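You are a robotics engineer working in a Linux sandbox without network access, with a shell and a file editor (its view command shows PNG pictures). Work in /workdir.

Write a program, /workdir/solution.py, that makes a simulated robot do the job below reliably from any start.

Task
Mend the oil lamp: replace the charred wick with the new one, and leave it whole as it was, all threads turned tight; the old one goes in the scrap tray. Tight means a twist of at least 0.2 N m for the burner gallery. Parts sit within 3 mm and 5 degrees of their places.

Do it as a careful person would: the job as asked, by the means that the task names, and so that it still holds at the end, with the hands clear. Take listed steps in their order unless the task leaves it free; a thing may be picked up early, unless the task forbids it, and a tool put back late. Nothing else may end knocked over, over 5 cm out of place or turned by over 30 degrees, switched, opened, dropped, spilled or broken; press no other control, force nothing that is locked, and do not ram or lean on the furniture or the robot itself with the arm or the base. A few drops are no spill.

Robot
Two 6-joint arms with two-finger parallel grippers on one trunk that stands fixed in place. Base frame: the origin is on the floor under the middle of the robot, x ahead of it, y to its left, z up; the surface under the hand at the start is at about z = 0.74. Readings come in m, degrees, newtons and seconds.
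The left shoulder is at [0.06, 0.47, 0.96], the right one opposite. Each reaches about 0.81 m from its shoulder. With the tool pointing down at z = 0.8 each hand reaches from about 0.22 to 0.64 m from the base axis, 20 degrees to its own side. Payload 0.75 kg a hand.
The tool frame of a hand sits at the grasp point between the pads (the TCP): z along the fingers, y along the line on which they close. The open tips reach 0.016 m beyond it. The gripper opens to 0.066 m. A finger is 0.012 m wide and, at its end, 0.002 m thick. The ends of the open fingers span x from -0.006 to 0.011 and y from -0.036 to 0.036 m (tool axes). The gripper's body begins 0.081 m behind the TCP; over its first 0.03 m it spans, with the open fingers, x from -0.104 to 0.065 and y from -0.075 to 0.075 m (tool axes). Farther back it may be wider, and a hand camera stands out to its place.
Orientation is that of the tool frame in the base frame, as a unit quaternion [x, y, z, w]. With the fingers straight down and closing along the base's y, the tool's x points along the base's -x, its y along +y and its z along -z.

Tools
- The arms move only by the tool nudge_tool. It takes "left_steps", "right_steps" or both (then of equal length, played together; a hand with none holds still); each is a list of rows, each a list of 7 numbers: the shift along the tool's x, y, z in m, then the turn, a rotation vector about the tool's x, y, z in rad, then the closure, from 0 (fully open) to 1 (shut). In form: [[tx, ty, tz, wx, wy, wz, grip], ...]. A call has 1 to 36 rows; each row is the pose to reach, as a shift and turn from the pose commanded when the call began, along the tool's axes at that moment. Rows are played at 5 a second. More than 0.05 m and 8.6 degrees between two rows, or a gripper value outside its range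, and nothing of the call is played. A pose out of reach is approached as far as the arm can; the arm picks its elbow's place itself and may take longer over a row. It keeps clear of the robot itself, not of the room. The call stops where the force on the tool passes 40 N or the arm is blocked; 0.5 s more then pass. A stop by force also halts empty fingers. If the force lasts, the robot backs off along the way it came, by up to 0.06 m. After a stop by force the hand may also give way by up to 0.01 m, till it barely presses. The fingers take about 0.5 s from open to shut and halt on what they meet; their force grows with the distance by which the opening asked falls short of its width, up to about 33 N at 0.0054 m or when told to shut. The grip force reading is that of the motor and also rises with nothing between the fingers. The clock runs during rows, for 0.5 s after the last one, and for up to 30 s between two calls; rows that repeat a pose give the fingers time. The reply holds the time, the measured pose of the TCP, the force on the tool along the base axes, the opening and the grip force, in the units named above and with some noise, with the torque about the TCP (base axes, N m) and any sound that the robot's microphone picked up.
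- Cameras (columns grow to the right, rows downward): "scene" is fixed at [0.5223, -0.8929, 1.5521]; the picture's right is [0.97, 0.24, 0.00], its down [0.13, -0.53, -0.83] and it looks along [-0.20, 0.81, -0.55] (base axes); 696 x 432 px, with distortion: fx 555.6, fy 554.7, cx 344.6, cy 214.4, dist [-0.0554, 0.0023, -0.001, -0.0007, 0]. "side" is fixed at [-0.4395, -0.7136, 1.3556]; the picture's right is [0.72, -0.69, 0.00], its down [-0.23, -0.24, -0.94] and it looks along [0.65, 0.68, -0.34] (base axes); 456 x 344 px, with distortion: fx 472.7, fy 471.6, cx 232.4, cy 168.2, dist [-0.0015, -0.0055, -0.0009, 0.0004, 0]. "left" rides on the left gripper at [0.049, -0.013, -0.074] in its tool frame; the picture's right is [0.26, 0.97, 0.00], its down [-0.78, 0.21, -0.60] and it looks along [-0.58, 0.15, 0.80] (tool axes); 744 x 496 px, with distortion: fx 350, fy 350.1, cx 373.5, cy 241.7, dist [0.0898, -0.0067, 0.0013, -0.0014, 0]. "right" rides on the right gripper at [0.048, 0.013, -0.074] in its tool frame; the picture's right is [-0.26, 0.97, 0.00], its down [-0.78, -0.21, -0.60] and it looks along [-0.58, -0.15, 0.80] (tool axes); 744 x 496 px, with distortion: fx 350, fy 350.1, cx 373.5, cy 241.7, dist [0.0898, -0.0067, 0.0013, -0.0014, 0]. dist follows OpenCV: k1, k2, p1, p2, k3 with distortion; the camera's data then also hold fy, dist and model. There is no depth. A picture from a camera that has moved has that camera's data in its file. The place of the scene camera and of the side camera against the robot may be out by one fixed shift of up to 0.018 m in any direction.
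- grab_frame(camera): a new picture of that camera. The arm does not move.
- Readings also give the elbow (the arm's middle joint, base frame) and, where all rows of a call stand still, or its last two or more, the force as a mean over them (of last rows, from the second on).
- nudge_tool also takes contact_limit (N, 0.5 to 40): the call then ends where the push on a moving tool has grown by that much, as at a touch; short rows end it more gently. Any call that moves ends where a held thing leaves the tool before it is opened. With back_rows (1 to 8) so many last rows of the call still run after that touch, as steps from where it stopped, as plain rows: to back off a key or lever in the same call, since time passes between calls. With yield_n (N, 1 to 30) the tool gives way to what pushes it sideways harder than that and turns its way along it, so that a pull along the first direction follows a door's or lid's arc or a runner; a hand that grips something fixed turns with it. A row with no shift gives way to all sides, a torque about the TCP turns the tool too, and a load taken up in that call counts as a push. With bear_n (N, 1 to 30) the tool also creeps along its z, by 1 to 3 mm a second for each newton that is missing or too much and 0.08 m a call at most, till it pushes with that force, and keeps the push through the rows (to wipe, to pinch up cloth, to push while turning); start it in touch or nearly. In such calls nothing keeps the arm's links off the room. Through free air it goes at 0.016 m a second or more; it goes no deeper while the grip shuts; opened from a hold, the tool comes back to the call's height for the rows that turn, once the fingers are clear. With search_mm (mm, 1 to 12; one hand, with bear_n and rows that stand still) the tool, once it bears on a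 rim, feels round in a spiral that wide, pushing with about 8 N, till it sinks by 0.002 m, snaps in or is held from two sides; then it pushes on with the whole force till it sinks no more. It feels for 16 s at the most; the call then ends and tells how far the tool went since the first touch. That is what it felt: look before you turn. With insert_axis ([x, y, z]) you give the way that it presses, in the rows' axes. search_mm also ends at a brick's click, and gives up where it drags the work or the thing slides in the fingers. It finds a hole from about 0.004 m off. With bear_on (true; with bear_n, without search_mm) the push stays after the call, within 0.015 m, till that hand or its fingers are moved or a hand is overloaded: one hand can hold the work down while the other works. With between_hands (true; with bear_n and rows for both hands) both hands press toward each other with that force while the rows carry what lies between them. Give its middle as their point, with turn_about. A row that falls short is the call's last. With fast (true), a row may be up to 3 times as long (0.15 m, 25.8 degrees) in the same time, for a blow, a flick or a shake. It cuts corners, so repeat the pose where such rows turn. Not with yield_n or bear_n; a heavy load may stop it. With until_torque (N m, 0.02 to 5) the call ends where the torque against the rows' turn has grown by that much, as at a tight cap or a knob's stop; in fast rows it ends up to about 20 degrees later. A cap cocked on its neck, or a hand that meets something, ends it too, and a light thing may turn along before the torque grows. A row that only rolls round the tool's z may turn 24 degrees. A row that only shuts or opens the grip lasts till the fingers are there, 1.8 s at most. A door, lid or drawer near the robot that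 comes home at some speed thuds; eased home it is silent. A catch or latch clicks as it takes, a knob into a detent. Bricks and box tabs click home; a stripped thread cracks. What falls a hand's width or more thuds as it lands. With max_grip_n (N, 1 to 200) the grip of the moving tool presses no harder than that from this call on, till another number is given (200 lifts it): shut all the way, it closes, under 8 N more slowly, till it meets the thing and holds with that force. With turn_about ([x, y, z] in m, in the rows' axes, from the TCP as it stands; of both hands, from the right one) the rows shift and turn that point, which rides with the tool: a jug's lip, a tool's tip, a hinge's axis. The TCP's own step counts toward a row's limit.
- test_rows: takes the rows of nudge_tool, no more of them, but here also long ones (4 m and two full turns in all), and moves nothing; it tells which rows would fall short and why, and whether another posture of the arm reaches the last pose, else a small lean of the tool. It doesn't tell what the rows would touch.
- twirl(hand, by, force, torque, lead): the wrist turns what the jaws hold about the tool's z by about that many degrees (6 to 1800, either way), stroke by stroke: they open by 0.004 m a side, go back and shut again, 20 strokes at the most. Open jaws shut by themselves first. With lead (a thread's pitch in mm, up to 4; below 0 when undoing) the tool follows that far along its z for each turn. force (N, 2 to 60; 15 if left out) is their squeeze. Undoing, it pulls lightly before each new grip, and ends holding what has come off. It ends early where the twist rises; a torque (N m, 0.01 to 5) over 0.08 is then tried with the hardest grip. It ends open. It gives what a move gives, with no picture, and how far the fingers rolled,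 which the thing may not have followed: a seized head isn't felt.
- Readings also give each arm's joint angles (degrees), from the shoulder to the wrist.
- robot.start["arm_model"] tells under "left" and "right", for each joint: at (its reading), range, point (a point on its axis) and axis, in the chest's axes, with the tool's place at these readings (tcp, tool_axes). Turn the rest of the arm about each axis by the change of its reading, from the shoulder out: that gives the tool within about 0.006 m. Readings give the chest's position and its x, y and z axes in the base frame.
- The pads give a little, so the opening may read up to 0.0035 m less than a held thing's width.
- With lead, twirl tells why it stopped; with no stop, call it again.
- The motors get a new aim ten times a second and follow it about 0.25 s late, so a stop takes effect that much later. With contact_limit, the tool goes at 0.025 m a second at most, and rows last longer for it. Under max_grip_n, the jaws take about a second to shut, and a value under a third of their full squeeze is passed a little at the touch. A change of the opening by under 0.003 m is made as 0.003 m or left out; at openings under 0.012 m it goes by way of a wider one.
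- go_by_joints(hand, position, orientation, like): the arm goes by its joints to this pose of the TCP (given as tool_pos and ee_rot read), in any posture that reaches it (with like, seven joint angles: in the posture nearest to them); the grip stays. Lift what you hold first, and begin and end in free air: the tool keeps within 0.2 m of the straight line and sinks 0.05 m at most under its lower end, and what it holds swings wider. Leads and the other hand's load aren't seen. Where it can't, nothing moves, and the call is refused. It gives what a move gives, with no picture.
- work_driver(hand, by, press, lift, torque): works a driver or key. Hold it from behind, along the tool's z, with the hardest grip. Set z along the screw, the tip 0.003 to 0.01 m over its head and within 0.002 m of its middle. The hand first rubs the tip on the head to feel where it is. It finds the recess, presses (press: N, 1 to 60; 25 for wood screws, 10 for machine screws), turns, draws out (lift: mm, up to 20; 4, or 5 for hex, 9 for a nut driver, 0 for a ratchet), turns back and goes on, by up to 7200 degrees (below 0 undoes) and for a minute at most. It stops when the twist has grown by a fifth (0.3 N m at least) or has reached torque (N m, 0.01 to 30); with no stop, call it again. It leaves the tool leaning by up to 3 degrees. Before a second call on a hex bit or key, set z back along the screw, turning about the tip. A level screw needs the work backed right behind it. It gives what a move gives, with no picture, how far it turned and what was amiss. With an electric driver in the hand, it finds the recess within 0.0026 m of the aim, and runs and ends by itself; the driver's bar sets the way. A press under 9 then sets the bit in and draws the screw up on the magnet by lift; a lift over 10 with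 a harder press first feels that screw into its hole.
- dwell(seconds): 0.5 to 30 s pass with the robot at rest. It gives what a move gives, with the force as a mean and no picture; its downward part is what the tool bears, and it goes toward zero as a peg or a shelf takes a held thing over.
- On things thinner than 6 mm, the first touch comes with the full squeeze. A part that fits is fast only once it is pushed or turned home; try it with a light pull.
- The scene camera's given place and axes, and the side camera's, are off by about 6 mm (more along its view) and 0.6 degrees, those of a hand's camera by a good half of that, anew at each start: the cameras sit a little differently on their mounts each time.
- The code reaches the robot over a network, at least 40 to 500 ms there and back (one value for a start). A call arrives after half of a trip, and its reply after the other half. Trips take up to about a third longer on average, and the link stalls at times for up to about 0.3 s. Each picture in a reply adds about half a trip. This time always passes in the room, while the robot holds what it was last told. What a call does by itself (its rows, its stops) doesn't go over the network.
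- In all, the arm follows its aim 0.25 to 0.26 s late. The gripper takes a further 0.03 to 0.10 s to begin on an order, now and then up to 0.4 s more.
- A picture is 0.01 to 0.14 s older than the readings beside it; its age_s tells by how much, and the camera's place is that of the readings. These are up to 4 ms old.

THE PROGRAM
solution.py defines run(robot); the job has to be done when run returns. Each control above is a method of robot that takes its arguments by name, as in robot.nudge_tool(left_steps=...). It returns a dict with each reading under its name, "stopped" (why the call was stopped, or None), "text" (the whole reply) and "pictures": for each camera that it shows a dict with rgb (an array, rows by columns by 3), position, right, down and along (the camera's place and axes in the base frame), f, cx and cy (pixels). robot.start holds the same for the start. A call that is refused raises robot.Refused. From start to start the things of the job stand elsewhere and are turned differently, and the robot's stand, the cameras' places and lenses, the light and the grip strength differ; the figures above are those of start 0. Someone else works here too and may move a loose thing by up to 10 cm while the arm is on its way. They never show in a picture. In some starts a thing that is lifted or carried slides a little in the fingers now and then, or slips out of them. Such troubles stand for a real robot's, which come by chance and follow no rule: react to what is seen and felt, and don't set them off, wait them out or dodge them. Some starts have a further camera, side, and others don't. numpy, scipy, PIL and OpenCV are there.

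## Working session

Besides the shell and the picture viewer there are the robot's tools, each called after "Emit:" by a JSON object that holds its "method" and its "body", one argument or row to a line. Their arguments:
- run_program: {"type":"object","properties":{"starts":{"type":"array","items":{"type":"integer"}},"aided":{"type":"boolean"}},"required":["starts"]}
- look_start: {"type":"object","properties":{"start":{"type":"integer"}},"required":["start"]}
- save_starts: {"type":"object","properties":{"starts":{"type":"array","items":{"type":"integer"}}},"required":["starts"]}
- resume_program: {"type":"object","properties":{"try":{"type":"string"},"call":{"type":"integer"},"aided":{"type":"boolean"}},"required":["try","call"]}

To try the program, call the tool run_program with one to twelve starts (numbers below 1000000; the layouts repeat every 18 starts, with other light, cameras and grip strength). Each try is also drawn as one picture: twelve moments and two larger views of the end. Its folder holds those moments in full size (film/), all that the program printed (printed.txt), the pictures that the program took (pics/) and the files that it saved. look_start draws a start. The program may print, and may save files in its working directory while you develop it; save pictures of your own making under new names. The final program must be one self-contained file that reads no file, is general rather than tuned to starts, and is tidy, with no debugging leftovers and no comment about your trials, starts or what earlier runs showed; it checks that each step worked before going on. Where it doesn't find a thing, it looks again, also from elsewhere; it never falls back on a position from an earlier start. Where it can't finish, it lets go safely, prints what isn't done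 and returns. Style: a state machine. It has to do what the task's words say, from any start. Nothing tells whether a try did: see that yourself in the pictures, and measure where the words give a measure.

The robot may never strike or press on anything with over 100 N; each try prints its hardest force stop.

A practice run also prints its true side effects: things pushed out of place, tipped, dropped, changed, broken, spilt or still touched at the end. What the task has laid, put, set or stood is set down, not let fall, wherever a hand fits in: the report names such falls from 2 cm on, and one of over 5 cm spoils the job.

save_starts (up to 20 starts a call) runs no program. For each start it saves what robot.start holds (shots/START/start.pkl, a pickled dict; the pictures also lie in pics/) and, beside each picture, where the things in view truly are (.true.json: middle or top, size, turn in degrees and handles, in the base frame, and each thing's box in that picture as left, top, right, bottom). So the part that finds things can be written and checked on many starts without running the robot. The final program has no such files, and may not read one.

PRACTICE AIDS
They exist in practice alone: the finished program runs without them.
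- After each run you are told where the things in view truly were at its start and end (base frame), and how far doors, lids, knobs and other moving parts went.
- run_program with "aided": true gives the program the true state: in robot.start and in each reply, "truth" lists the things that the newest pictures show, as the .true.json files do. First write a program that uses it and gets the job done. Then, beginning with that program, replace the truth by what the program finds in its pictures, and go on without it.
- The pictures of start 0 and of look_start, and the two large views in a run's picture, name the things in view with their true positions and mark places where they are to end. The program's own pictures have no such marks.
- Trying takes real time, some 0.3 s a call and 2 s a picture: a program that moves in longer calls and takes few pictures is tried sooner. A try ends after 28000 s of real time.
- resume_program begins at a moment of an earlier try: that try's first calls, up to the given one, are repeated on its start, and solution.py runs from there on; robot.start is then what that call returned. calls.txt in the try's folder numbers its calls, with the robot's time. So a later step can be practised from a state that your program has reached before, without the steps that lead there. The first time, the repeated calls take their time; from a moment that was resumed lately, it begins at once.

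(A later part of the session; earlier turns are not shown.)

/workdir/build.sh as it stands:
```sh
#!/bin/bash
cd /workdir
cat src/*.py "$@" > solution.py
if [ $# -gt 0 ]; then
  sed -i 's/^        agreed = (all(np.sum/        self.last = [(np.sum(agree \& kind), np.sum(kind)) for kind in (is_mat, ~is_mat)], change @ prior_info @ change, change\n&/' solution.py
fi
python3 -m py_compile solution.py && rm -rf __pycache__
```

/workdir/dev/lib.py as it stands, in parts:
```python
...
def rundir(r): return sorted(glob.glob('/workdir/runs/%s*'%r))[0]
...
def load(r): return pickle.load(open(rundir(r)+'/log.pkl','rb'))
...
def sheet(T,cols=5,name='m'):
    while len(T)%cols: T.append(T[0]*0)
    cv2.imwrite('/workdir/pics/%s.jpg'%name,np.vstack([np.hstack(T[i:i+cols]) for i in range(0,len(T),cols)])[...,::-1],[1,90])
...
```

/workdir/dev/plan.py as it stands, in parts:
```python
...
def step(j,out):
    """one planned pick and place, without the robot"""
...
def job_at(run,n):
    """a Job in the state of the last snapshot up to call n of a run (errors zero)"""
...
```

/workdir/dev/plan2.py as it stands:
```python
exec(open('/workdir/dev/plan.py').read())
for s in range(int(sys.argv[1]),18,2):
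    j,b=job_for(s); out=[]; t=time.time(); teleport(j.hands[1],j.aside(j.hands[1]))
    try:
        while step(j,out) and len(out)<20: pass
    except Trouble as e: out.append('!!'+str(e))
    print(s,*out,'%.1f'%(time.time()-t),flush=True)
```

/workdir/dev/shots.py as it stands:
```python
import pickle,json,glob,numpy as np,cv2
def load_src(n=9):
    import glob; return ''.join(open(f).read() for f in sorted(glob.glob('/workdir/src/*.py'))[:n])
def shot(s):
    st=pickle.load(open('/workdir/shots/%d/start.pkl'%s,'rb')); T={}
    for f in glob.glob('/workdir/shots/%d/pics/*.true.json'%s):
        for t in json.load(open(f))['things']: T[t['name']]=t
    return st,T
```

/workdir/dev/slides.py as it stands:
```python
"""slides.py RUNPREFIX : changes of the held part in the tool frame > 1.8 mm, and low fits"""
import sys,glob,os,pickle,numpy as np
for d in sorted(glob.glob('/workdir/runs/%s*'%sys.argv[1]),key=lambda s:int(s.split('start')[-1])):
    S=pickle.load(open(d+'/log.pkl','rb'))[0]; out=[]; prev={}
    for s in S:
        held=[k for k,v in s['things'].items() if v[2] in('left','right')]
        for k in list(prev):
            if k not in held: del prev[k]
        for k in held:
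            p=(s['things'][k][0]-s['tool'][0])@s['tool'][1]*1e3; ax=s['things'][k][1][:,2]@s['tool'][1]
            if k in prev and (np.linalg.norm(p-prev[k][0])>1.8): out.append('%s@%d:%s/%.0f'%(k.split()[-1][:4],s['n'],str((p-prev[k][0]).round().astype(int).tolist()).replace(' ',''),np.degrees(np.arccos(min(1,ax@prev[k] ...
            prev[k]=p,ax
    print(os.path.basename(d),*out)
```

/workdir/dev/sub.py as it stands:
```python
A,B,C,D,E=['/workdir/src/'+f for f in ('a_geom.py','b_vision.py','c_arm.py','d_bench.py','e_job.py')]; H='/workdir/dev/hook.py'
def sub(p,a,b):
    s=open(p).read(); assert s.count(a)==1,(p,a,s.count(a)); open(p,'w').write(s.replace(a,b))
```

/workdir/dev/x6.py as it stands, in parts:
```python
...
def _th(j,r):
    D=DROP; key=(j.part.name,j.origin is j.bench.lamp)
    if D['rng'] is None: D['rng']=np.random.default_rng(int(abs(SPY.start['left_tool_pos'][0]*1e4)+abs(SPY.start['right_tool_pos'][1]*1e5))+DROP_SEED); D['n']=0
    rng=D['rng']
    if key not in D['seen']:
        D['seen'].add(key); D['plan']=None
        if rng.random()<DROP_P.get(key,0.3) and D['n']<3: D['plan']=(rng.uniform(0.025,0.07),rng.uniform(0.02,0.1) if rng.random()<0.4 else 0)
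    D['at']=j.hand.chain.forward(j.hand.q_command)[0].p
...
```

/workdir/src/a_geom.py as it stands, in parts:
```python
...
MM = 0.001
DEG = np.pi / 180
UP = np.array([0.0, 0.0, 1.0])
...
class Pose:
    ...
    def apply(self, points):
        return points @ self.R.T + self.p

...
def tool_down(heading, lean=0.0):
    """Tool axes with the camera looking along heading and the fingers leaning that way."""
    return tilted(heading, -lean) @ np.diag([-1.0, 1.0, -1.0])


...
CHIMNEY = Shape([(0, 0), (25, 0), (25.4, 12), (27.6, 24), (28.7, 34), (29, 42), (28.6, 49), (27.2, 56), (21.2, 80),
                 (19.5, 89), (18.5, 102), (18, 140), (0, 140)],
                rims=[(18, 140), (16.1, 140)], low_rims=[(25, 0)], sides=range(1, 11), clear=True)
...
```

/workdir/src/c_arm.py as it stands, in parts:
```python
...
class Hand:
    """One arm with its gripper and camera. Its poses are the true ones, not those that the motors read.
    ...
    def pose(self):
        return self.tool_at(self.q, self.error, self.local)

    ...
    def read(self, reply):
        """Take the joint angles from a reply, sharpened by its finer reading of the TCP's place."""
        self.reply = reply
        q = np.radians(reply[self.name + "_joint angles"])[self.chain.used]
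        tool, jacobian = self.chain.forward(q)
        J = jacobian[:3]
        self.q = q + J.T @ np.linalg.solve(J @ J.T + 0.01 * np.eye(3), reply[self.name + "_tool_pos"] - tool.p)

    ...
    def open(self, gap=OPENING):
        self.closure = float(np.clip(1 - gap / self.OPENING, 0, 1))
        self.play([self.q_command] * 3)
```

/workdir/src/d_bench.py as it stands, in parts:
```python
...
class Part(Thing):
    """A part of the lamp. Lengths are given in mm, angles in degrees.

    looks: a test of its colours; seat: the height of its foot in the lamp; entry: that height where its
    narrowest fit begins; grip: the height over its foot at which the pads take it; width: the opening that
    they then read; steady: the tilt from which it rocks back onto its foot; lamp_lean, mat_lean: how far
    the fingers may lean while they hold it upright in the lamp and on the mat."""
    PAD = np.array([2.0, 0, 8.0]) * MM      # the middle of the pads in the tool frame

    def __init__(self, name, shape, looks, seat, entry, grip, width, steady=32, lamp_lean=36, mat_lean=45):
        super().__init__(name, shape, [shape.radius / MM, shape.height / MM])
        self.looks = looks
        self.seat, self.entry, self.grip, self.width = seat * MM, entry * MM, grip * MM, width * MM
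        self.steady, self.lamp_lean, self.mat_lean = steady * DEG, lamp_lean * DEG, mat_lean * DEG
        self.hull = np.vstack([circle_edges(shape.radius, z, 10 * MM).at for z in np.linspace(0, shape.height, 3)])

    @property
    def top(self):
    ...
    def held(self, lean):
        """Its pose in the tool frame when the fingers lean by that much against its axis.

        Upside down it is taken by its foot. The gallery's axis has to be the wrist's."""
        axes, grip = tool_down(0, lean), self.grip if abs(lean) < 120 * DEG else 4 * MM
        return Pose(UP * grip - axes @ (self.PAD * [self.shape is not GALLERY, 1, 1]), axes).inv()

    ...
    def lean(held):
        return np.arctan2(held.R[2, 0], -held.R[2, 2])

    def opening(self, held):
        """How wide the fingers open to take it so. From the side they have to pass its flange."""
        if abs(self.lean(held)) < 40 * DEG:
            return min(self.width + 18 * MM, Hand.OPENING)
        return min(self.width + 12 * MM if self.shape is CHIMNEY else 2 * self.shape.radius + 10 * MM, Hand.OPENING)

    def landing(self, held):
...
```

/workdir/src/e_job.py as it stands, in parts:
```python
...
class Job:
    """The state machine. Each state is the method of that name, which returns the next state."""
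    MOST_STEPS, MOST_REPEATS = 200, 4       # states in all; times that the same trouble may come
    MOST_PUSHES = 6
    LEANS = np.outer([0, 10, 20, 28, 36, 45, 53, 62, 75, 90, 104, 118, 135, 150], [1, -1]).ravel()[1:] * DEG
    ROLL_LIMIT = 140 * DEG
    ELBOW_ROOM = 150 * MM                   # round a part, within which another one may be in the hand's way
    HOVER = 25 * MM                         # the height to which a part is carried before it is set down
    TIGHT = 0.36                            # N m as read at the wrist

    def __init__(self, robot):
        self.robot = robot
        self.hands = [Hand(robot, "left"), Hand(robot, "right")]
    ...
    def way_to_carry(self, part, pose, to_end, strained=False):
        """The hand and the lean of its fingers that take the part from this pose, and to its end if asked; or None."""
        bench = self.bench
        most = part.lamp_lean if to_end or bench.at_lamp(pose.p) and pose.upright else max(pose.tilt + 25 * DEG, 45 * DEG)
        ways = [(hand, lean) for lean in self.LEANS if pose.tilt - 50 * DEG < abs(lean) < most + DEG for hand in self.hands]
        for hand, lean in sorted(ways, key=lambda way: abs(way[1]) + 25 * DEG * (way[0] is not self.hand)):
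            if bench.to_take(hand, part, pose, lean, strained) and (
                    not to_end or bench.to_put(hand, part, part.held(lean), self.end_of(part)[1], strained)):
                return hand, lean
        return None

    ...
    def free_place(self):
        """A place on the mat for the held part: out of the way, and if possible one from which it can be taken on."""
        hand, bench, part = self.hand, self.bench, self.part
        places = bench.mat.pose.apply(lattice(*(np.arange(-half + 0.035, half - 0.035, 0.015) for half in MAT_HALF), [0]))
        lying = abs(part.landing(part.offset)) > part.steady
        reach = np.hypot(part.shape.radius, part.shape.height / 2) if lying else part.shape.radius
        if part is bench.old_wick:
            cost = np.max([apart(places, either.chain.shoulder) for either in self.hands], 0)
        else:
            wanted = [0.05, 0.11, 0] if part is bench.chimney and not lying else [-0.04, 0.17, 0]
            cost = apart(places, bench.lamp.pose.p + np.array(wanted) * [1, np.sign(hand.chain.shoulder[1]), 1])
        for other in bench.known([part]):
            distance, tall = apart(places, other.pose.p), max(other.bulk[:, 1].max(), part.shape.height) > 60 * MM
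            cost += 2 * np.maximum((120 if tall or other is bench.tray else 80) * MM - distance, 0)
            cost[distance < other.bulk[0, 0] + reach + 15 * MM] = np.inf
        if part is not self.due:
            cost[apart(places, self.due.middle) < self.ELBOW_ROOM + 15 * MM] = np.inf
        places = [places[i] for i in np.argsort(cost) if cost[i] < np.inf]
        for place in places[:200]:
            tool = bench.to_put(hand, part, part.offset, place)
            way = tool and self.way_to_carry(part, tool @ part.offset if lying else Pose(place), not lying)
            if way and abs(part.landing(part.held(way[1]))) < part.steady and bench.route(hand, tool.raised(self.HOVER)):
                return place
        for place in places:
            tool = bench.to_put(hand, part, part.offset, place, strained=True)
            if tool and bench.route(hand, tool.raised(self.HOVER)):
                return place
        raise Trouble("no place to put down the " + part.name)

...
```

```bash
cd /workdir && for d in runs/02[5-9]_* runs/03*_*; do [ -f $d/log.txt ] || continue; grep -B1 -n 'left the tool\|has left the fingers' $d/log.txt | grep -v DROPPED >/dev/null || continue; awk -v d=$d '/ == /{st=$0} /DROPPED/{inj=NR} /!!.*(left the tool|has left the fingers)/{ if (NR-inj>3) print d, st}' $d/log.txt; done | cut -c1-140; for s in 033_start73 035_start78; do n=$(grep '!!' runs/$s/log.txt | head -1 | awk '{print $1}'); W=150 dev/lg $s $((n-3)) $n | grep -v 'fit\|cal'; done; python3 dev/slides.py 035 | tail -20
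```

```text
runs/027_start35 273   644 == recover burner gallery left lean 0 -> mat
runs/033_start73 371   670 == insert chimney left lean 0 -> lamp
runs/035_start78 373   759 == insert chimney left lean 10 -> lamp
369 668 shut gap 38.1 grip 32.3 W [0.68 -0.15 5.67 0.21 -0.04 0.02]
369 668 == lift chimney left lean 0 -> lamp
370 670 go z 130.0 off [0.71 0.41 -2.99] 0.36 W [0.25 -0.27 -3.60 -0.09 -0.05 0.01] gap 37.8 
371 670 == insert chimney left lean 0 -> lamp
372 673 [nudge_tool] stopped in row 8 (left hand): the held thing left the tool; the commanded pose is now the measured one ['stopped in row 8 (left h
372 673 !! Trouble('the left arm was stopped: stopped in row 8 (left hand): the held thing left the tool; the commanded pose is now the measured one')
371 757 shut gap 38.5 grip 32.9 W [0.39 -0.33 6.61 -0.01 0.24 -0.02]
371 757 == lift chimney left lean 10 -> lamp
372 759 go z 132.5 off [-0.61 0.02 -1.13] 0.10 W [-0.13 -0.32 -3.62 -0.08 -0.09 0.00] gap 38.1 
373 759 == insert chimney left lean 10 -> lamp
374 762 [nudge_tool] stopped in row 5 (left hand): the held thing left the tool; the commanded pose is now the measured one ['stopped in row 5 (left h
374 762 !! Trouble('the left arm was stopped: stopped in row 5 (left hand): the held thing left the tool; the commanded pose is now the measured one')
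035_start78 gall@93:[0,0,-4]/0 spre@116:[0,-3,-2]/7
035_start79
035_start80
035_start81
035_start82
035_start83
035_start84
035_start85 tube@144:[-1,0,3]/1
035_start86 gall@102:[1,1,-2]/0
035_start87
035_start88 gall@105:[1,0,-2]/0 gall@345:[1,0,2]/3
035_start89 chim@33:[-2,1,0]/1
```

```bash
cd /workdir && python3 - <<'EOF'
exec(open('/workdir/dev/lib.py').read())
for r,n in (('033_start73',372),('035_start78',374)):
    S,log,st=load(r)
    for i in range(n-4,n):
        k,kw,rep=log[i]
        if k=='nudge_tool': print(r,i+1,rep['time'],rep['left_tool_pos'],rep['left_finger_gap'],len(kw['left_steps']),(np.array(kw['left_steps'])[:9,2]*1e3).round())
    print([l for l in log[n-1][2]['text'].split('\n') if not l.startswith(('left_','right_','chest'))])
EOF
grep -h 'WHERE' runs/033_start73/log.txt runs/035_start78/log.txt | grep -o "'lamp chimney'[^)]*"; grep -h 'fit chimney' runs/033_start73/log.txt runs/035_start78/log.txt | grep -v 'in tool' | cut -c1-140; cat > /tmp/cfg.py <<'EOF'

DROP_SEED=11
DROP_P={('chimney',True):0.45,('chimney',False):0.9,('burner gallery',True):0.0,('burner gallery',False):0.0,('flame spreader',True):0.0,('wick tube',True):0.0,('charred wick',True):0.0,('new wick',False):0.0,('wick tube',False):0.0,('flame spreader',False):0.0}
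EOF
```

```text
033_start73 369 667.8 [0.409, 0.2385, 0.8707] 0.0381 6 [ 0.00  0.00  0.00  0.00  0.00  0.00]
033_start73 370 669.5 [0.4097, 0.2384, 0.8827] 0.0378 5 [-24.00 -31.00 -31.00 -31.00 -31.00]
033_start73 372 672.9 [0.3848, 0.1856, 1.0] 0.0 24 [ -13.00  -21.00  -32.00  -45.00  -62.00  -83.00 -106.00 -116.00 -141.00]
['time: 672.9', "left joints allow a turn about the tool's z of: [170.0, -170.0]", 'stopped in row 8 (left hand): the held thing left the tool; the commanded pose is now the measured one']
035_start78 371 757.0 [0.4547, 0.1426, 0.8727] 0.0385 6 [ 0.00  0.00  0.00  0.00  0.00  0.00]
035_start78 372 758.8 [0.4542, 0.1429, 0.8865] 0.0381 5 [-30.00 -37.00 -37.00 -37.00 -37.00]
035_start78 374 761.9 [0.4531, 0.1435, 0.9928] 0.0 18 [ -11.00  -31.00  -58.00  -86.00 -106.00 -117.00 -101.00 -107.00 -115.00]
['time: 761.9', "left joints allow a turn about the tool's z of: [170.0, -170.0]", 'stopped in row 5 (left hand): the held thing left the tool; the commanded pose is now the measured one']
'lamp chimney', 397, 221, 822, 0
'lamp chimney', 457, 148, 822, 0
 16    36    fit chimney q 0.77 d [-0.11 -0.25  0.57] axis [-0.07  0.06] rel lamp [ -0.11  -0.25 104.57]  err [-0.11 -0.25  0.57] tilt 0
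 40    78    fit chimney q 0.83 d [-0.28 -0.14  0.33] axis [-0.18 -0.01] rel lamp [ 47.04 120.21   0.33]  err [-0.96  0.21  0.33] tilt 0
362   655    fit chimney q 0.82 d [ 0.76  0.61 -0.09] axis [-0.34 -0.11] rel lamp [ 51.00 119.50   0.23]  err [1.00 0.50 0.23] tilt 0
381   700    fit chimney q 0.84 d [ 0.22 -0.24 -0.27] axis [-0.16  0.12] rel lamp [40.28 94.98  0.11]  err [ 0.28 -0.02  0.11] tilt 0
413   753    fit chimney q 0.79 d [-0.55  0.46  0.69] axis [0.03 0.08] rel lamp [ -0.55   0.46 104.69]  err [ 0.45 -0.54  0.69] tilt 0
 22    56    fit chimney q 0.76 d [ 0.06 -0.64  0.56] axis [-0.18  0.21] rel lamp [  0.06  -0.64 104.56]  err [ 0.06 -0.64  0.56] tilt 0
 42    95    fit chimney q 0.84 d [-1.42  0.46  0.19] axis [-0.10  0.34] rel lamp [ 45.25 119.26   0.19]  err [-0.75 -0.74  0.19] tilt 0
363   741    fit chimney q 0.80 d [0.35 0.87 0.02] axis [-0.06  0.23] rel lamp [ 49.70 114.70   0.21]  err [-0.30 -0.30  0.21] tilt 0
383   788    fit chimney q 0.83 d [-0.11 -0.08 -0.07] axis [0.06 0.13] rel lamp [ 50.39 117.46   0.35]  err [-0.61 -0.54  0.35] tilt 0
414   844    fit chimney q 0.78 d [ 1.18 -0.53  0.51] axis [-0.12  0.25] rel lamp [  1.18  -0.53 104.51]  err [ 0.18 -0.53  0.51] tilt 0
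```

```bash
cd /workdir && sed -i "s/D\['plan'\]=(rng.uniform(0.025,0.07),/D['plan']=(rng.uniform(0.025,0.07 if key[1] else 0.13),/" dev/x6.py && grep -c '0.13),' dev/x6.py && ./build.sh dev/hook.py /tmp/cfg.py dev/x6.py
```

```text
1
```

Emit:
{"method": "run_program", "body": {
  "starts": [90,91,92,93,94,95,96,97],
  "aided": true
}}

```text
start 90: the program ran to its end; ended at 1009 s after 508 calls; force stops 0; side effects: none; picture: runs/036_start90/film.png
truly, at the start (base frame, m): new wick middle [0.366, 0.013, 0.772], turned 107.0 degrees; wick tube middle [0.36, 0.125, 0.862], turned -90.0 degrees; flame spreader middle [0.36, 0.125, 0.882], turned -90.0 degrees; lamp chimney middle [0.36, 0.125, 0.926], turned -90.0 degrees; burner gallery middle [0.36, 0.125, 0.856], turned -90.0 degrees; charred wick middle [0.36, 0.125, 0.864], turned -90.0 degrees; lamp scrap top [0.39, -0.125, 0.756], turned -90.0 degrees; oil lamp middle [0.36, 0.125, 0.816], turned -90.0 degrees; scrap tray middle [0.39, -0.125, 0.761], turned -90.0 degrees; parts board middle [0.32, 0.125, 0.746], turned -90.0 degrees; leaflet middle [0.589, 0.157, 0.873], turned -89.0 degrees
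truly, at the end (base frame, m): new wick middle [0.358, 0.127, 0.864], turned 116.0 degrees; wick tube middle [0.358, 0.126, 0.862], turned -22.0 degrees; flame spreader middle [0.359, 0.127, 0.882], turned -89.0 degrees; lamp chimney middle [0.359, 0.128, 0.926], turned -121.0 degrees; burner gallery middle [0.359, 0.127, 0.856], turned -59.0 degrees; charred wick middle [0.393, -0.123, 0.776], turned -87.0 degrees; lamp scrap top [0.39, -0.125, 0.756], turned -90.0 degrees; oil lamp middle [0.359, 0.127, 0.816], turned -89.0 degrees; parts board middle [0.32, 0.125, 0.746], turned -90.0 degrees; scrap tray middle [0.39, -0.125, 0.761], turned -90.0 degrees
DROPPED chimney call 34
lift: the left arm was stopped: the held thing left the tool
grasp: the wick tube is not where it was
DROPPED chimney call 409
insert: the left arm was stopped: the held thing left the tool
calls 508 time 1008.7 cpu 110

start 91: the program ran to its end; ended at 220 s after 82 calls; force stops 0; side effects: none; picture: runs/036_start91/film.png
truly, at the start (base frame, m): new wick middle [0.387, -0.025, 0.772], turned -8.0 degrees; wick tube middle [0.36, 0.125, 0.862], turned -90.0 degrees; flame spreader middle [0.36, 0.125, 0.882], turned -90.0 degrees; lamp chimney middle [0.36, 0.125, 0.926], turned -90.0 degrees; burner gallery middle [0.36, 0.125, 0.856], turned -90.0 degrees; charred wick middle [0.36, 0.125, 0.864], turned -90.0 degrees; lamp scrap top [0.39, -0.125, 0.756], turned -90.0 degrees; oil lamp middle [0.36, 0.125, 0.816], turned -90.0 degrees; scrap tray middle [0.39, -0.125, 0.761], turned -90.0 degrees; parts board middle [0.32, 0.125, 0.746], turned -90.0 degrees; leaflet middle [0.589, 0.104, 0.873], turned -88.0 degrees
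truly, at the end (base frame, m): new wick middle [0.387, -0.025, 0.772], turned -8.0 degrees; wick tube middle [0.36, 0.125, 0.862], turned -90.0 degrees; flame spreader middle [0.36, 0.125, 0.882], turned -90.0 degrees; lamp chimney middle [0.479, 0.254, 0.775], turned 10.0 degrees; burner gallery middle [0.36, 0.125, 0.856], turned -90.0 degrees; charred wick middle [0.36, 0.125, 0.864], turned -90.0 degrees; lamp scrap top [0.39, -0.125, 0.756], turned -90.0 degrees; oil lamp middle [0.36, 0.125, 0.816], turned -90.0 degrees; parts board middle [0.32, 0.125, 0.746], turned -90.0 degrees; scrap tray middle [0.39, -0.125, 0.761], turned -90.0 degrees
DROPPED chimney call 32
set_down: the left arm was stopped: the held thing left the tool
push: neither hand can take the chimney
push: neither hand can take the chimney
push: neither hand can take the chimney
push: neither hand can take the chimney
not done: the charred wick is not in its place
not done: the new wick is not in its place
not done: the chimney is not in its place
calls 82 time 219.8 cpu 93

start 92: the program ran to its end; ended at 804 s after 441 calls; force stops 0; side effects: none; picture: runs/036_start92/film.png
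truly, at the start (base frame, m): new wick middle [0.287, -0.009, 0.772], turned -116.0 degrees; wick tube middle [0.36, 0.125, 0.862], turned -90.0 degrees; flame spreader middle [0.36, 0.125, 0.882], turned -90.0 degrees; lamp chimney middle [0.36, 0.125, 0.926], turned -90.0 degrees; burner gallery middle [0.36, 0.125, 0.856], turned -90.0 degrees; charred wick middle [0.36, 0.125, 0.864], turned -90.0 degrees; lamp scrap top [0.39, -0.125, 0.756], turned -90.0 degrees; scrap tray middle [0.39, -0.125, 0.761], turned -90.0 degrees; oil lamp middle [0.36, 0.125, 0.816], turned -90.0 degrees; parts board middle [0.32, 0.125, 0.746], turned -90.0 degrees; leaflet middle [0.595, 0.06, 0.873], turned -89.0 degrees
truly, at the end (base frame, m): new wick middle [0.359, 0.123, 0.864], turned -101.0 degrees; wick tube middle [0.36, 0.123, 0.862], turned -46.0 degrees; flame spreader middle [0.359, 0.124, 0.882], turned -92.0 degrees; lamp chimney middle [0.358, 0.124, 0.926], turned -93.0 degrees; burner gallery middle [0.359, 0.124, 0.856], turned 121.0 degrees; charred wick middle [0.392, -0.129, 0.776], turned -117.0 degrees; lamp scrap top [0.39, -0.126, 0.756], turned -90.0 degrees; oil lamp middle [0.359, 0.124, 0.816], turned -92.0 degrees; scrap tray middle [0.39, -0.126, 0.761], turned -90.0 degrees; parts board middle [0.32, 0.125, 0.746], turned -90.0 degrees
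the wick has come along with its tube, which goes back
DROPPED chimney call 401
insert: the left arm was stopped: the held thing left the tool
calls 441 time 803.9 cpu 47

start 93: the program ran to its end; ended at 885 s after 158 calls; force stops 0; side effects: none; picture: runs/036_start93/film.png
truly, at the start (base frame, m): new wick middle [0.318, 0.002, 0.772], turned 93.0 degrees; wick tube middle [0.36, 0.125, 0.862], turned -90.0 degrees; flame spreader middle [0.36, 0.125, 0.882], turned -90.0 degrees; lamp chimney middle [0.36, 0.125, 0.926], turned -90.0 degrees; burner gallery middle [0.36, 0.125, 0.856], turned -90.0 degrees; charred wick middle [0.36, 0.125, 0.864], turned -90.0 degrees; lamp scrap top [0.355, -0.096, 0.756], turned 178.0 degrees; scrap tray middle [0.355, -0.096, 0.761], turned 178.0 degrees; oil lamp middle [0.36, 0.125, 0.816], turned -90.0 degrees; parts board middle [0.32, 0.125, 0.746], turned -90.0 degrees; leaflet middle [0.597, 0.102, 0.873], turned -88.0 degrees
truly, at the end (base frame, m): new wick middle [0.318, 0.002, 0.772], turned 93.0 degrees; wick tube middle [0.36, 0.125, 0.862], turned -90.0 degrees; flame spreader middle [0.36, 0.125, 0.882], turned -90.0 degrees; lamp chimney middle [0.484, 0.305, 0.772], turned -15.0 degrees; burner gallery middle [0.36, 0.125, 0.856], turned -90.0 degrees; charred wick middle [0.36, 0.125, 0.864], turned -90.0 degrees; lamp scrap top [0.355, -0.096, 0.756], turned 178.0 degrees; oil lamp middle [0.36, 0.125, 0.816], turned -90.0 degrees; parts board middle [0.32, 0.125, 0.746], turned -90.0 degrees
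DROPPED chimney call 36
set_down: the left arm was stopped: the held thing left the tool
push: neither hand can take the chimney
push: neither hand can take the chimney
push: neither hand can take the chimney
push: neither hand can take the chimney
not done: the charred wick is not in its place
not done: the new wick is not in its place
not done: the chimney is not in its place
calls 158 time 885.0 cpu 558

start 94: the program ran to its end; ended at 839 s after 398 calls; force stops 0; side effects: none; picture: runs/036_start94/film.png
truly, at the start (base frame, m): new wick middle [0.392, 0.012, 0.772], turned -46.0 degrees; wick tube middle [0.46, 0.125, 0.862], turned -90.0 degrees; flame spreader middle [0.46, 0.125, 0.882], turned -90.0 degrees; lamp chimney middle [0.46, 0.125, 0.926], turned -90.0 degrees; burner gallery middle [0.46, 0.125, 0.856], turned -90.0 degrees; charred wick middle [0.46, 0.125, 0.864], turned -90.0 degrees; lamp scrap top [0.409, -0.086, 0.756], turned -171.0 degrees; oil lamp middle [0.46, 0.125, 0.816], turned -90.0 degrees; scrap tray middle [0.409, -0.086, 0.761], turned -171.0 degrees; parts board middle [0.42, 0.125, 0.746], turned -90.0 degrees; leaflet middle [0.685, 0.136, 0.873], turned -90.0 degrees
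truly, at the end (base frame, m): new wick middle [0.458, 0.124, 0.864], turned -21.0 degrees; wick tube middle [0.458, 0.124, 0.862], turned -91.0 degrees; flame spreader middle [0.458, 0.124, 0.882], turned -89.0 degrees; lamp chimney middle [0.459, 0.123, 0.926], turned -89.0 degrees; burner gallery middle [0.458, 0.124, 0.856], turned -61.0 degrees; charred wick middle [0.41, -0.087, 0.776], turned -107.0 degrees; lamp scrap top [0.409, -0.086, 0.756], turned -171.0 degrees; oil lamp middle [0.458, 0.124, 0.816], turned -90.0 degrees
calls 398 time 838.3 cpu 44

start 95: the program ran to its end; ended at 996 s after 478 calls; force stops 0; side effects: none; picture: runs/036_start95/film.png
truly, at the start (base frame, m): new wick middle [0.338, 0.0, 0.772], turned -61.0 degrees; wick tube middle [0.36, 0.125, 0.862], turned -90.0 degrees; flame spreader middle [0.36, 0.125, 0.882], turned -90.0 degrees; lamp chimney middle [0.36, 0.125, 0.926], turned -90.0 degrees; burner gallery middle [0.36, 0.125, 0.856], turned -90.0 degrees; charred wick middle [0.36, 0.125, 0.864], turned -90.0 degrees; lamp scrap top [0.39, -0.125, 0.756], turned -90.0 degrees; oil lamp middle [0.36, 0.125, 0.816], turned -90.0 degrees; scrap tray middle [0.39, -0.125, 0.761], turned -90.0 degrees; parts board middle [0.32, 0.125, 0.746], turned -90.0 degrees; leaflet middle [0.593, 0.027, 0.873], turned -92.0 degrees
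truly, at the end (base frame, m): new wick middle [0.36, 0.124, 0.864], turned -51.0 degrees; wick tube middle [0.359, 0.124, 0.862], turned -87.0 degrees; flame spreader middle [0.36, 0.125, 0.882], turned -90.0 degrees; lamp chimney middle [0.486, 0.129, 0.771], turned 178.0 degrees; burner gallery middle [0.359, 0.124, 0.856], turned 37.0 degrees; charred wick middle [0.391, -0.127, 0.776], turned -100.0 degrees; lamp scrap top [0.39, -0.125, 0.756], turned -90.0 degrees; oil lamp middle [0.359, 0.124, 0.816], turned -90.0 degrees; parts board middle [0.32, 0.125, 0.746], turned -90.0 degrees; scrap tray middle [0.39, -0.125, 0.761], turned -90.0 degrees
the wick has come along with its tube, which goes back
DROPPED chimney call 412
insert: the left arm was stopped: the held thing left the tool
push: neither hand can take the chimney
push: neither hand can take the chimney
push: neither hand can take the chimney
push: neither hand can take the chimney
not done: the chimney is not in its place
calls 478 time 996.4 cpu 239

start 96: the program ran to its end; ended at 809 s after 448 calls; force stops 0; side effects: none; picture: runs/036_start96/film.png
truly, at the start (base frame, m): new wick middle [0.333, -0.087, 0.772], turned -158.0 degrees; wick tube middle [0.41, 0.025, 0.862], turned -90.0 degrees; flame spreader middle [0.41, 0.025, 0.882], turned -90.0 degrees; lamp chimney middle [0.41, 0.025, 0.926], turned -90.0 degrees; burner gallery middle [0.41, 0.025, 0.856], turned -90.0 degrees; charred wick middle [0.41, 0.025, 0.864], turned -90.0 degrees; lamp scrap top [0.347, -0.216, 0.756], turned -18.0 degrees; oil lamp middle [0.41, 0.025, 0.816], turned -90.0 degrees; scrap tray middle [0.347, -0.216, 0.761], turned -18.0 degrees; parts board middle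 [0.37, 0.025, 0.746], turned -90.0 degrees; leaflet middle [0.64, 0.089, 0.873], turned -92.0 degrees
truly, at the end (base frame, m): new wick middle [0.409, 0.028, 0.864], turned -162.0 degrees; wick tube middle [0.409, 0.028, 0.862], turned -87.0 degrees; flame spreader middle [0.409, 0.028, 0.882], turned -87.0 degrees; lamp chimney middle [0.409, 0.027, 0.926], turned -91.0 degrees; burner gallery middle [0.409, 0.028, 0.856], turned 33.0 degrees; charred wick middle [0.348, -0.213, 0.776], turned -72.0 degrees; lamp scrap top [0.347, -0.216, 0.756], turned -18.0 degrees; scrap tray middle [0.347, -0.216, 0.761], turned -18.0 degrees
grasp: the new wick is not where it was
DROPPED chimney call 403
insert: the left arm was stopped: the held thing left the tool
calls 448 time 808.8 cpu 73

start 97: the program ran to its end; ended at 882 s after 418 calls; force stops 0; side effects: none; picture: runs/036_start97/film.png
truly, at the start (base frame, m): new wick middle [0.395, 0.001, 0.772], turned 20.0 degrees; wick tube middle [0.36, 0.125, 0.862], turned -90.0 degrees; flame spreader middle [0.36, 0.125, 0.882], turned -90.0 degrees; lamp chimney middle [0.36, 0.125, 0.926], turned -90.0 degrees; burner gallery middle [0.36, 0.125, 0.856], turned -90.0 degrees; charred wick middle [0.36, 0.125, 0.864], turned -90.0 degrees; lamp scrap top [0.39, -0.125, 0.756], turned -90.0 degrees; oil lamp middle [0.36, 0.125, 0.816], turned -90.0 degrees; parts board middle [0.32, 0.125, 0.746], turned -90.0 degrees; scrap tray middle [0.39, -0.125, 0.761], turned -90.0 degrees; leaflet middle [0.595, 0.1, 0.873], turned -88.0 degrees
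truly, at the end (base frame, m): new wick middle [0.358, 0.127, 0.864], turned 25.0 degrees; wick tube middle [0.358, 0.126, 0.862], turned -120.0 degrees; flame spreader middle [0.358, 0.126, 0.882], turned -90.0 degrees; lamp chimney middle [0.478, 0.306, 0.774], turned -25.0 degrees; burner gallery middle [0.358, 0.126, 0.856], turned -54.0 degrees; charred wick middle [0.387, -0.123, 0.776], turned -87.0 degrees; lamp scrap top [0.39, -0.125, 0.756], turned -90.0 degrees; oil lamp middle [0.358, 0.126, 0.816], turned -91.0 degrees; parts board middle [0.32, 0.125, 0.746], turned -90.0 degrees; scrap tray middle [0.39, -0.125, 0.761], turned -90.0 degrees
DROPPED chimney call 368
insert: the left arm was stopped: the held thing left the tool
push: neither hand can take the chimney
push: neither hand can take the chimney
push: neither hand can take the chimney
push: neither hand can take the chimney
not done: the chimney is not in its place
calls 418 time 882.1 cpu 144
```

```bash
cd /workdir; python3 - <<'EOF'
exec(open('/workdir/dev/lib.py').read())
T=[]
for s in (91,93,95,97):
    im=cv2.imread('runs/036_start%d/film.png'%s)[600:1000,0:640,::-1]; T.append(im)
sheet(T,2)
for s in (0,1,5):
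    t=json.load(open(glob.glob('shots/%d/pics/*scene*.true.json'%s)[0]))
    t=t if isinstance(t,list) else t.get('things',t)
    print([x for x in t if x['name']=='leaflet'])
EOF
```

```text
[{'name': 'leaflet', 'centre': [0.589, 0.157, 0.873], 'size': [0.42, 0.193, 0.265], 'yaw': -89.0, 'tilt': 0, 'foot_top_z': [0.74, 1.005], 'box': [432, 126, 533, 337]}]
[{'name': 'leaflet', 'centre': [0.589, 0.104, 0.873], 'size': [0.42, 0.193, 0.265], 'yaw': -88.0, 'tilt': 0, 'foot_top_z': [0.74, 1.005], 'box': [340, 203, 501, 368]}]
[{'name': 'leaflet', 'centre': [0.593, 0.027, 0.873], 'size': [0.42, 0.193, 0.265], 'yaw': -92.0, 'tilt': 0, 'foot_top_z': [0.74, 1.005], 'box': [366, 131, 611, 359]}]
```

View /workdir/pics/m.jpg

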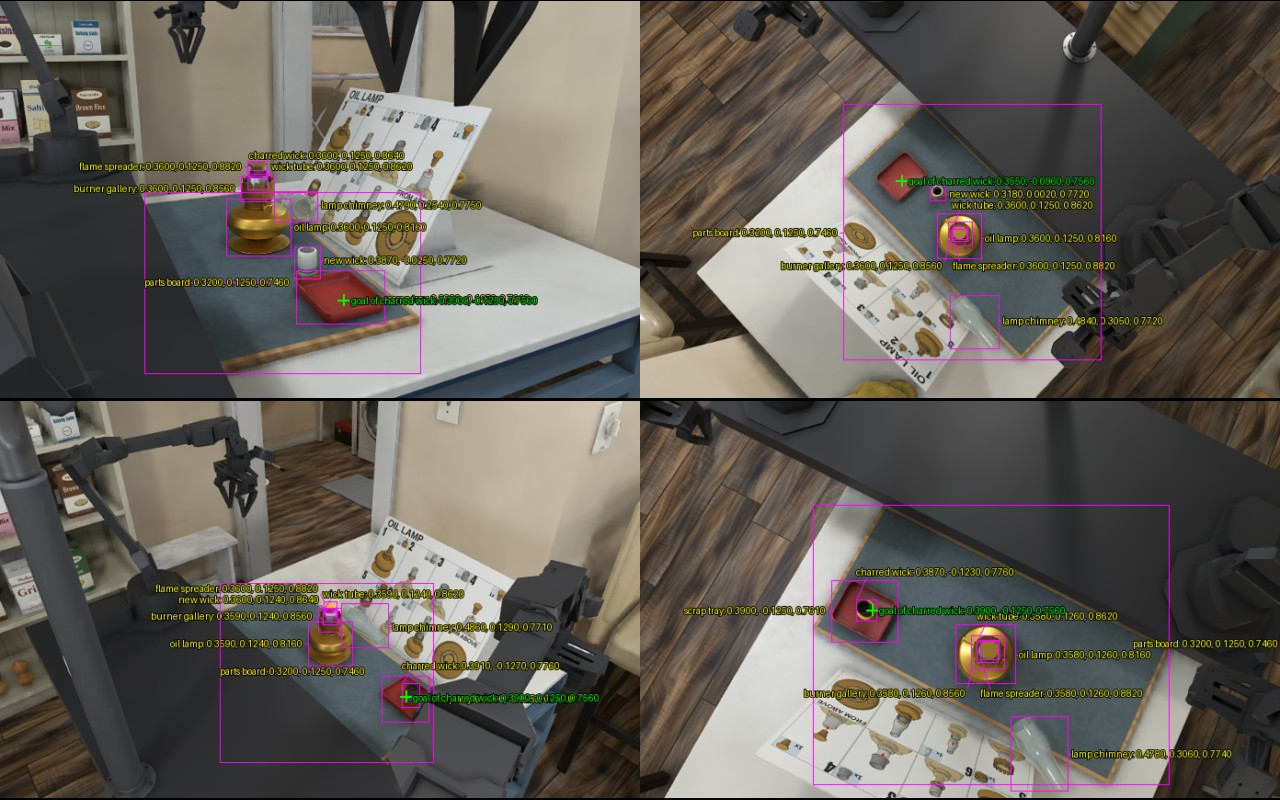

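```bash
cd /workdir && cp -r src old/src_v8 && python3 - <<'EOF'
exec(open('/workdir/dev/sub.py').read())
sub(D,'''        Upside down it is taken by its foot. The gallery's axis has to be the wrist's."""
        axes, grip = tool_down(0, lean), self.grip if abs(lean) < 120 * DEG else 4 * MM
''','''        From below it is taken by its foot. The gallery's axis has to be the wrist's."""
        axes = tool_down(0, lean)
        grip = self.grip if abs(lean) < self.FROM_BELOW else max(4 * MM, self.shape.height / 12)
''')
sub(D,'''      # the middle of the pads in the tool frame
''','''      # the middle of the pads in the tool frame
    FROM_BELOW = 120 * DEG
''')
sub(D,'''        if abs(self.lean(held)) < 40 * DEG:
            return min(self.width + 18 * MM, Hand.OPENING)
        return min(self.width + 12 * MM if self.shape is CHIMNEY else 2 * self.shape.radius + 10 * MM, Hand.OPENING)
''','''        lean = abs(self.lean(held))
        if lean < 40 * DEG:
            return min(self.width + 18 * MM, Hand.OPENING)
        by_neck = self.shape is CHIMNEY and lean < self.FROM_BELOW
        return self.width + 12 * MM if by_neck else min(2 * self.shape.radius + 10 * MM, Hand.OPENING)
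''')
sub(E,'''max(pose.tilt + 25 * DEG, 45 * DEG)''','''pose.tilt + 45 * DEG''')
sub(E,'''104, 118, 135, 150]''','''104, 115, 122, 135, 150]''')
EOF
cat > dev/p4.py <<'EOF'
exec(open('/workdir/dev/plan.py').read())
for r in sys.argv[1:]:
    L=[l for l in open(rundir(r)+'/log.txt') if '== push' in l]; n=int(L[0].split()[0])
    j,b,h,rep=job_at(r,n); j.tight=True; out=[]; t=time.time(); c=b.chimney
    print(r,'foot',c.pose.p*1e3,'top',c.pose.apply(UP*.14)*1e3,'tilt %.0f'%(c.pose.tilt/DEG))
    try:
        while step(j,out) and len(out)<4: pass
    except Trouble as e: out.append('!!'+str(e))
    print('   ',*out,'%.0f s'%(time.time()-t),flush=True)
EOF
timeout 560 python3 dev/p4.py 036_start91 036_start93 036_start95 036_start97
```

```text
036_start91 foot [ 465.52  186.97  786.76] top [ 468.18  324.85  762.63] tilt 100
    !!neither hand can take the chimney 0 s
036_start93 foot [ 487.02  236.66  775.70] top [ 483.57  375.88  761.35] tilt 96
    !!neither hand can take the chimney 0 s
036_start95 foot [ 490.56  202.59  781.88] top [ 489.54   64.00  762.06] tilt 98
    !!neither hand can take the chimney 0 s
036_start97 foot [ 441.34  240.72  789.61] top [ 509.87  358.51  757.52] tilt 103
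    ch:l122[-68,208] ch:l-53[51,116] ch:l0 2 s
```

```bash
cd /workdir && python3 - <<'EOF'
exec(open('/workdir/dev/sub.py').read())
sub(E,"wanted = [0.05, 0.11, 0] if part is bench.chimney and not lying else [-0.04, 0.17, 0]","wanted = [-0.03, 0.125 if part is bench.chimney and not lying else 0.2, 0]")
EOF
(timeout 500 python3 dev/plan2.py 0 > /tmp/f0.txt &  timeout 500 python3 dev/plan2.py 1 > /tmp/f1.txt; wait); cat /tmp/f0.txt /tmp/f1.txt | sort -n | cut -c1-150 | awk 'NR%2==1'
(timeout 400 python3 dev/fuzz.py move "range(0,160,2)" > /tmp/f0.txt &  timeout 400 python3 dev/fuzz.py move "range(1,160,2)" > /tmp/f1.txt; wait); cat /tmp/f0.txt /tmp/f1.txt | wc -l; grep -h '!\|PUSH' /tmp/f0.txt /tmp/f1.txt
```

```text
0 ch:l0[-27,118] ga:l0[-27,238] sp:l0[-102,208] tu:l0[48,208] wi:l28 wi:l0 tu:l0 sp:l0 ga:l0 ch:l0 5.6
2 ch:l0[-27,118] ga:l0[-27,238] sp:l0[-102,208] tu:l0[48,208] wi:l28 wi:l0 tu:l0 sp:l0 ga:l0 ch:l0 5.4
4 ch:l0[-27,118] ga:l0[-27,238] sp:l0[-102,208] tu:l0[48,208] wi:l28 wi:l0 tu:l0 sp:l0 ga:l0 ch:l0 6.1
6 ch:l20[-27,118] ga:l0[-27,238] sp:l0[-102,208] tu:l0[48,208] wi:r20 wi:r20 tu:l0 sp:l0 ga:l0 ch:l20 7.5
8 ch:l0[-27,118] ga:l0[-27,238] sp:l0[-102,208] tu:l0[48,208] wi:l28 wi:l0 tu:l0 sp:l0 ga:l0 ch:l0 5.2
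10 ch:l0[-27,118] ga:l0[-27,238] sp:l0[-102,208] tu:l0[48,208] wi:l28 wi:l0 tu:l0 sp:l0 ga:l0 ch:l0 5.3
12 ch:l0[-27,118] ga:l0[-27,238] sp:l0[-102,208] tu:l0[48,208] wi:l28 wi:l0 tu:l0 sp:l0 ga:l0 ch:l0 5.2
14 ch:l0[-27,118] ga:l0[-27,238] sp:l0[-102,208] tu:l0[48,208] wi:l36 wi:l10 tu:l0 sp:l0 ga:l0 ch:l0 5.9
16 ch:l0[-27,118] ga:l0[-27,238] sp:l0[-102,208] tu:l0[48,208] wi:r28 wi:r28 tu:l0 sp:l0 ga:l0 ch:l0 7.0
139
16 L9 flame spreader->[-160.00  235.00] | sp:l-20! ga:l0 ch:l0 5
89 L15 flame spreader->[-91.00 119.00] | sp:l28! ga:l0 ch:l0 6
129 L9 wick tube->[  73.00  115.00] | tu:l0! sp:l0 ga:l0 ch:l0 5
```

```bash
cd /workdir && ./build.sh dev/hook.py /tmp/cfg.py dev/x6.py
```

```text
(no output)
```

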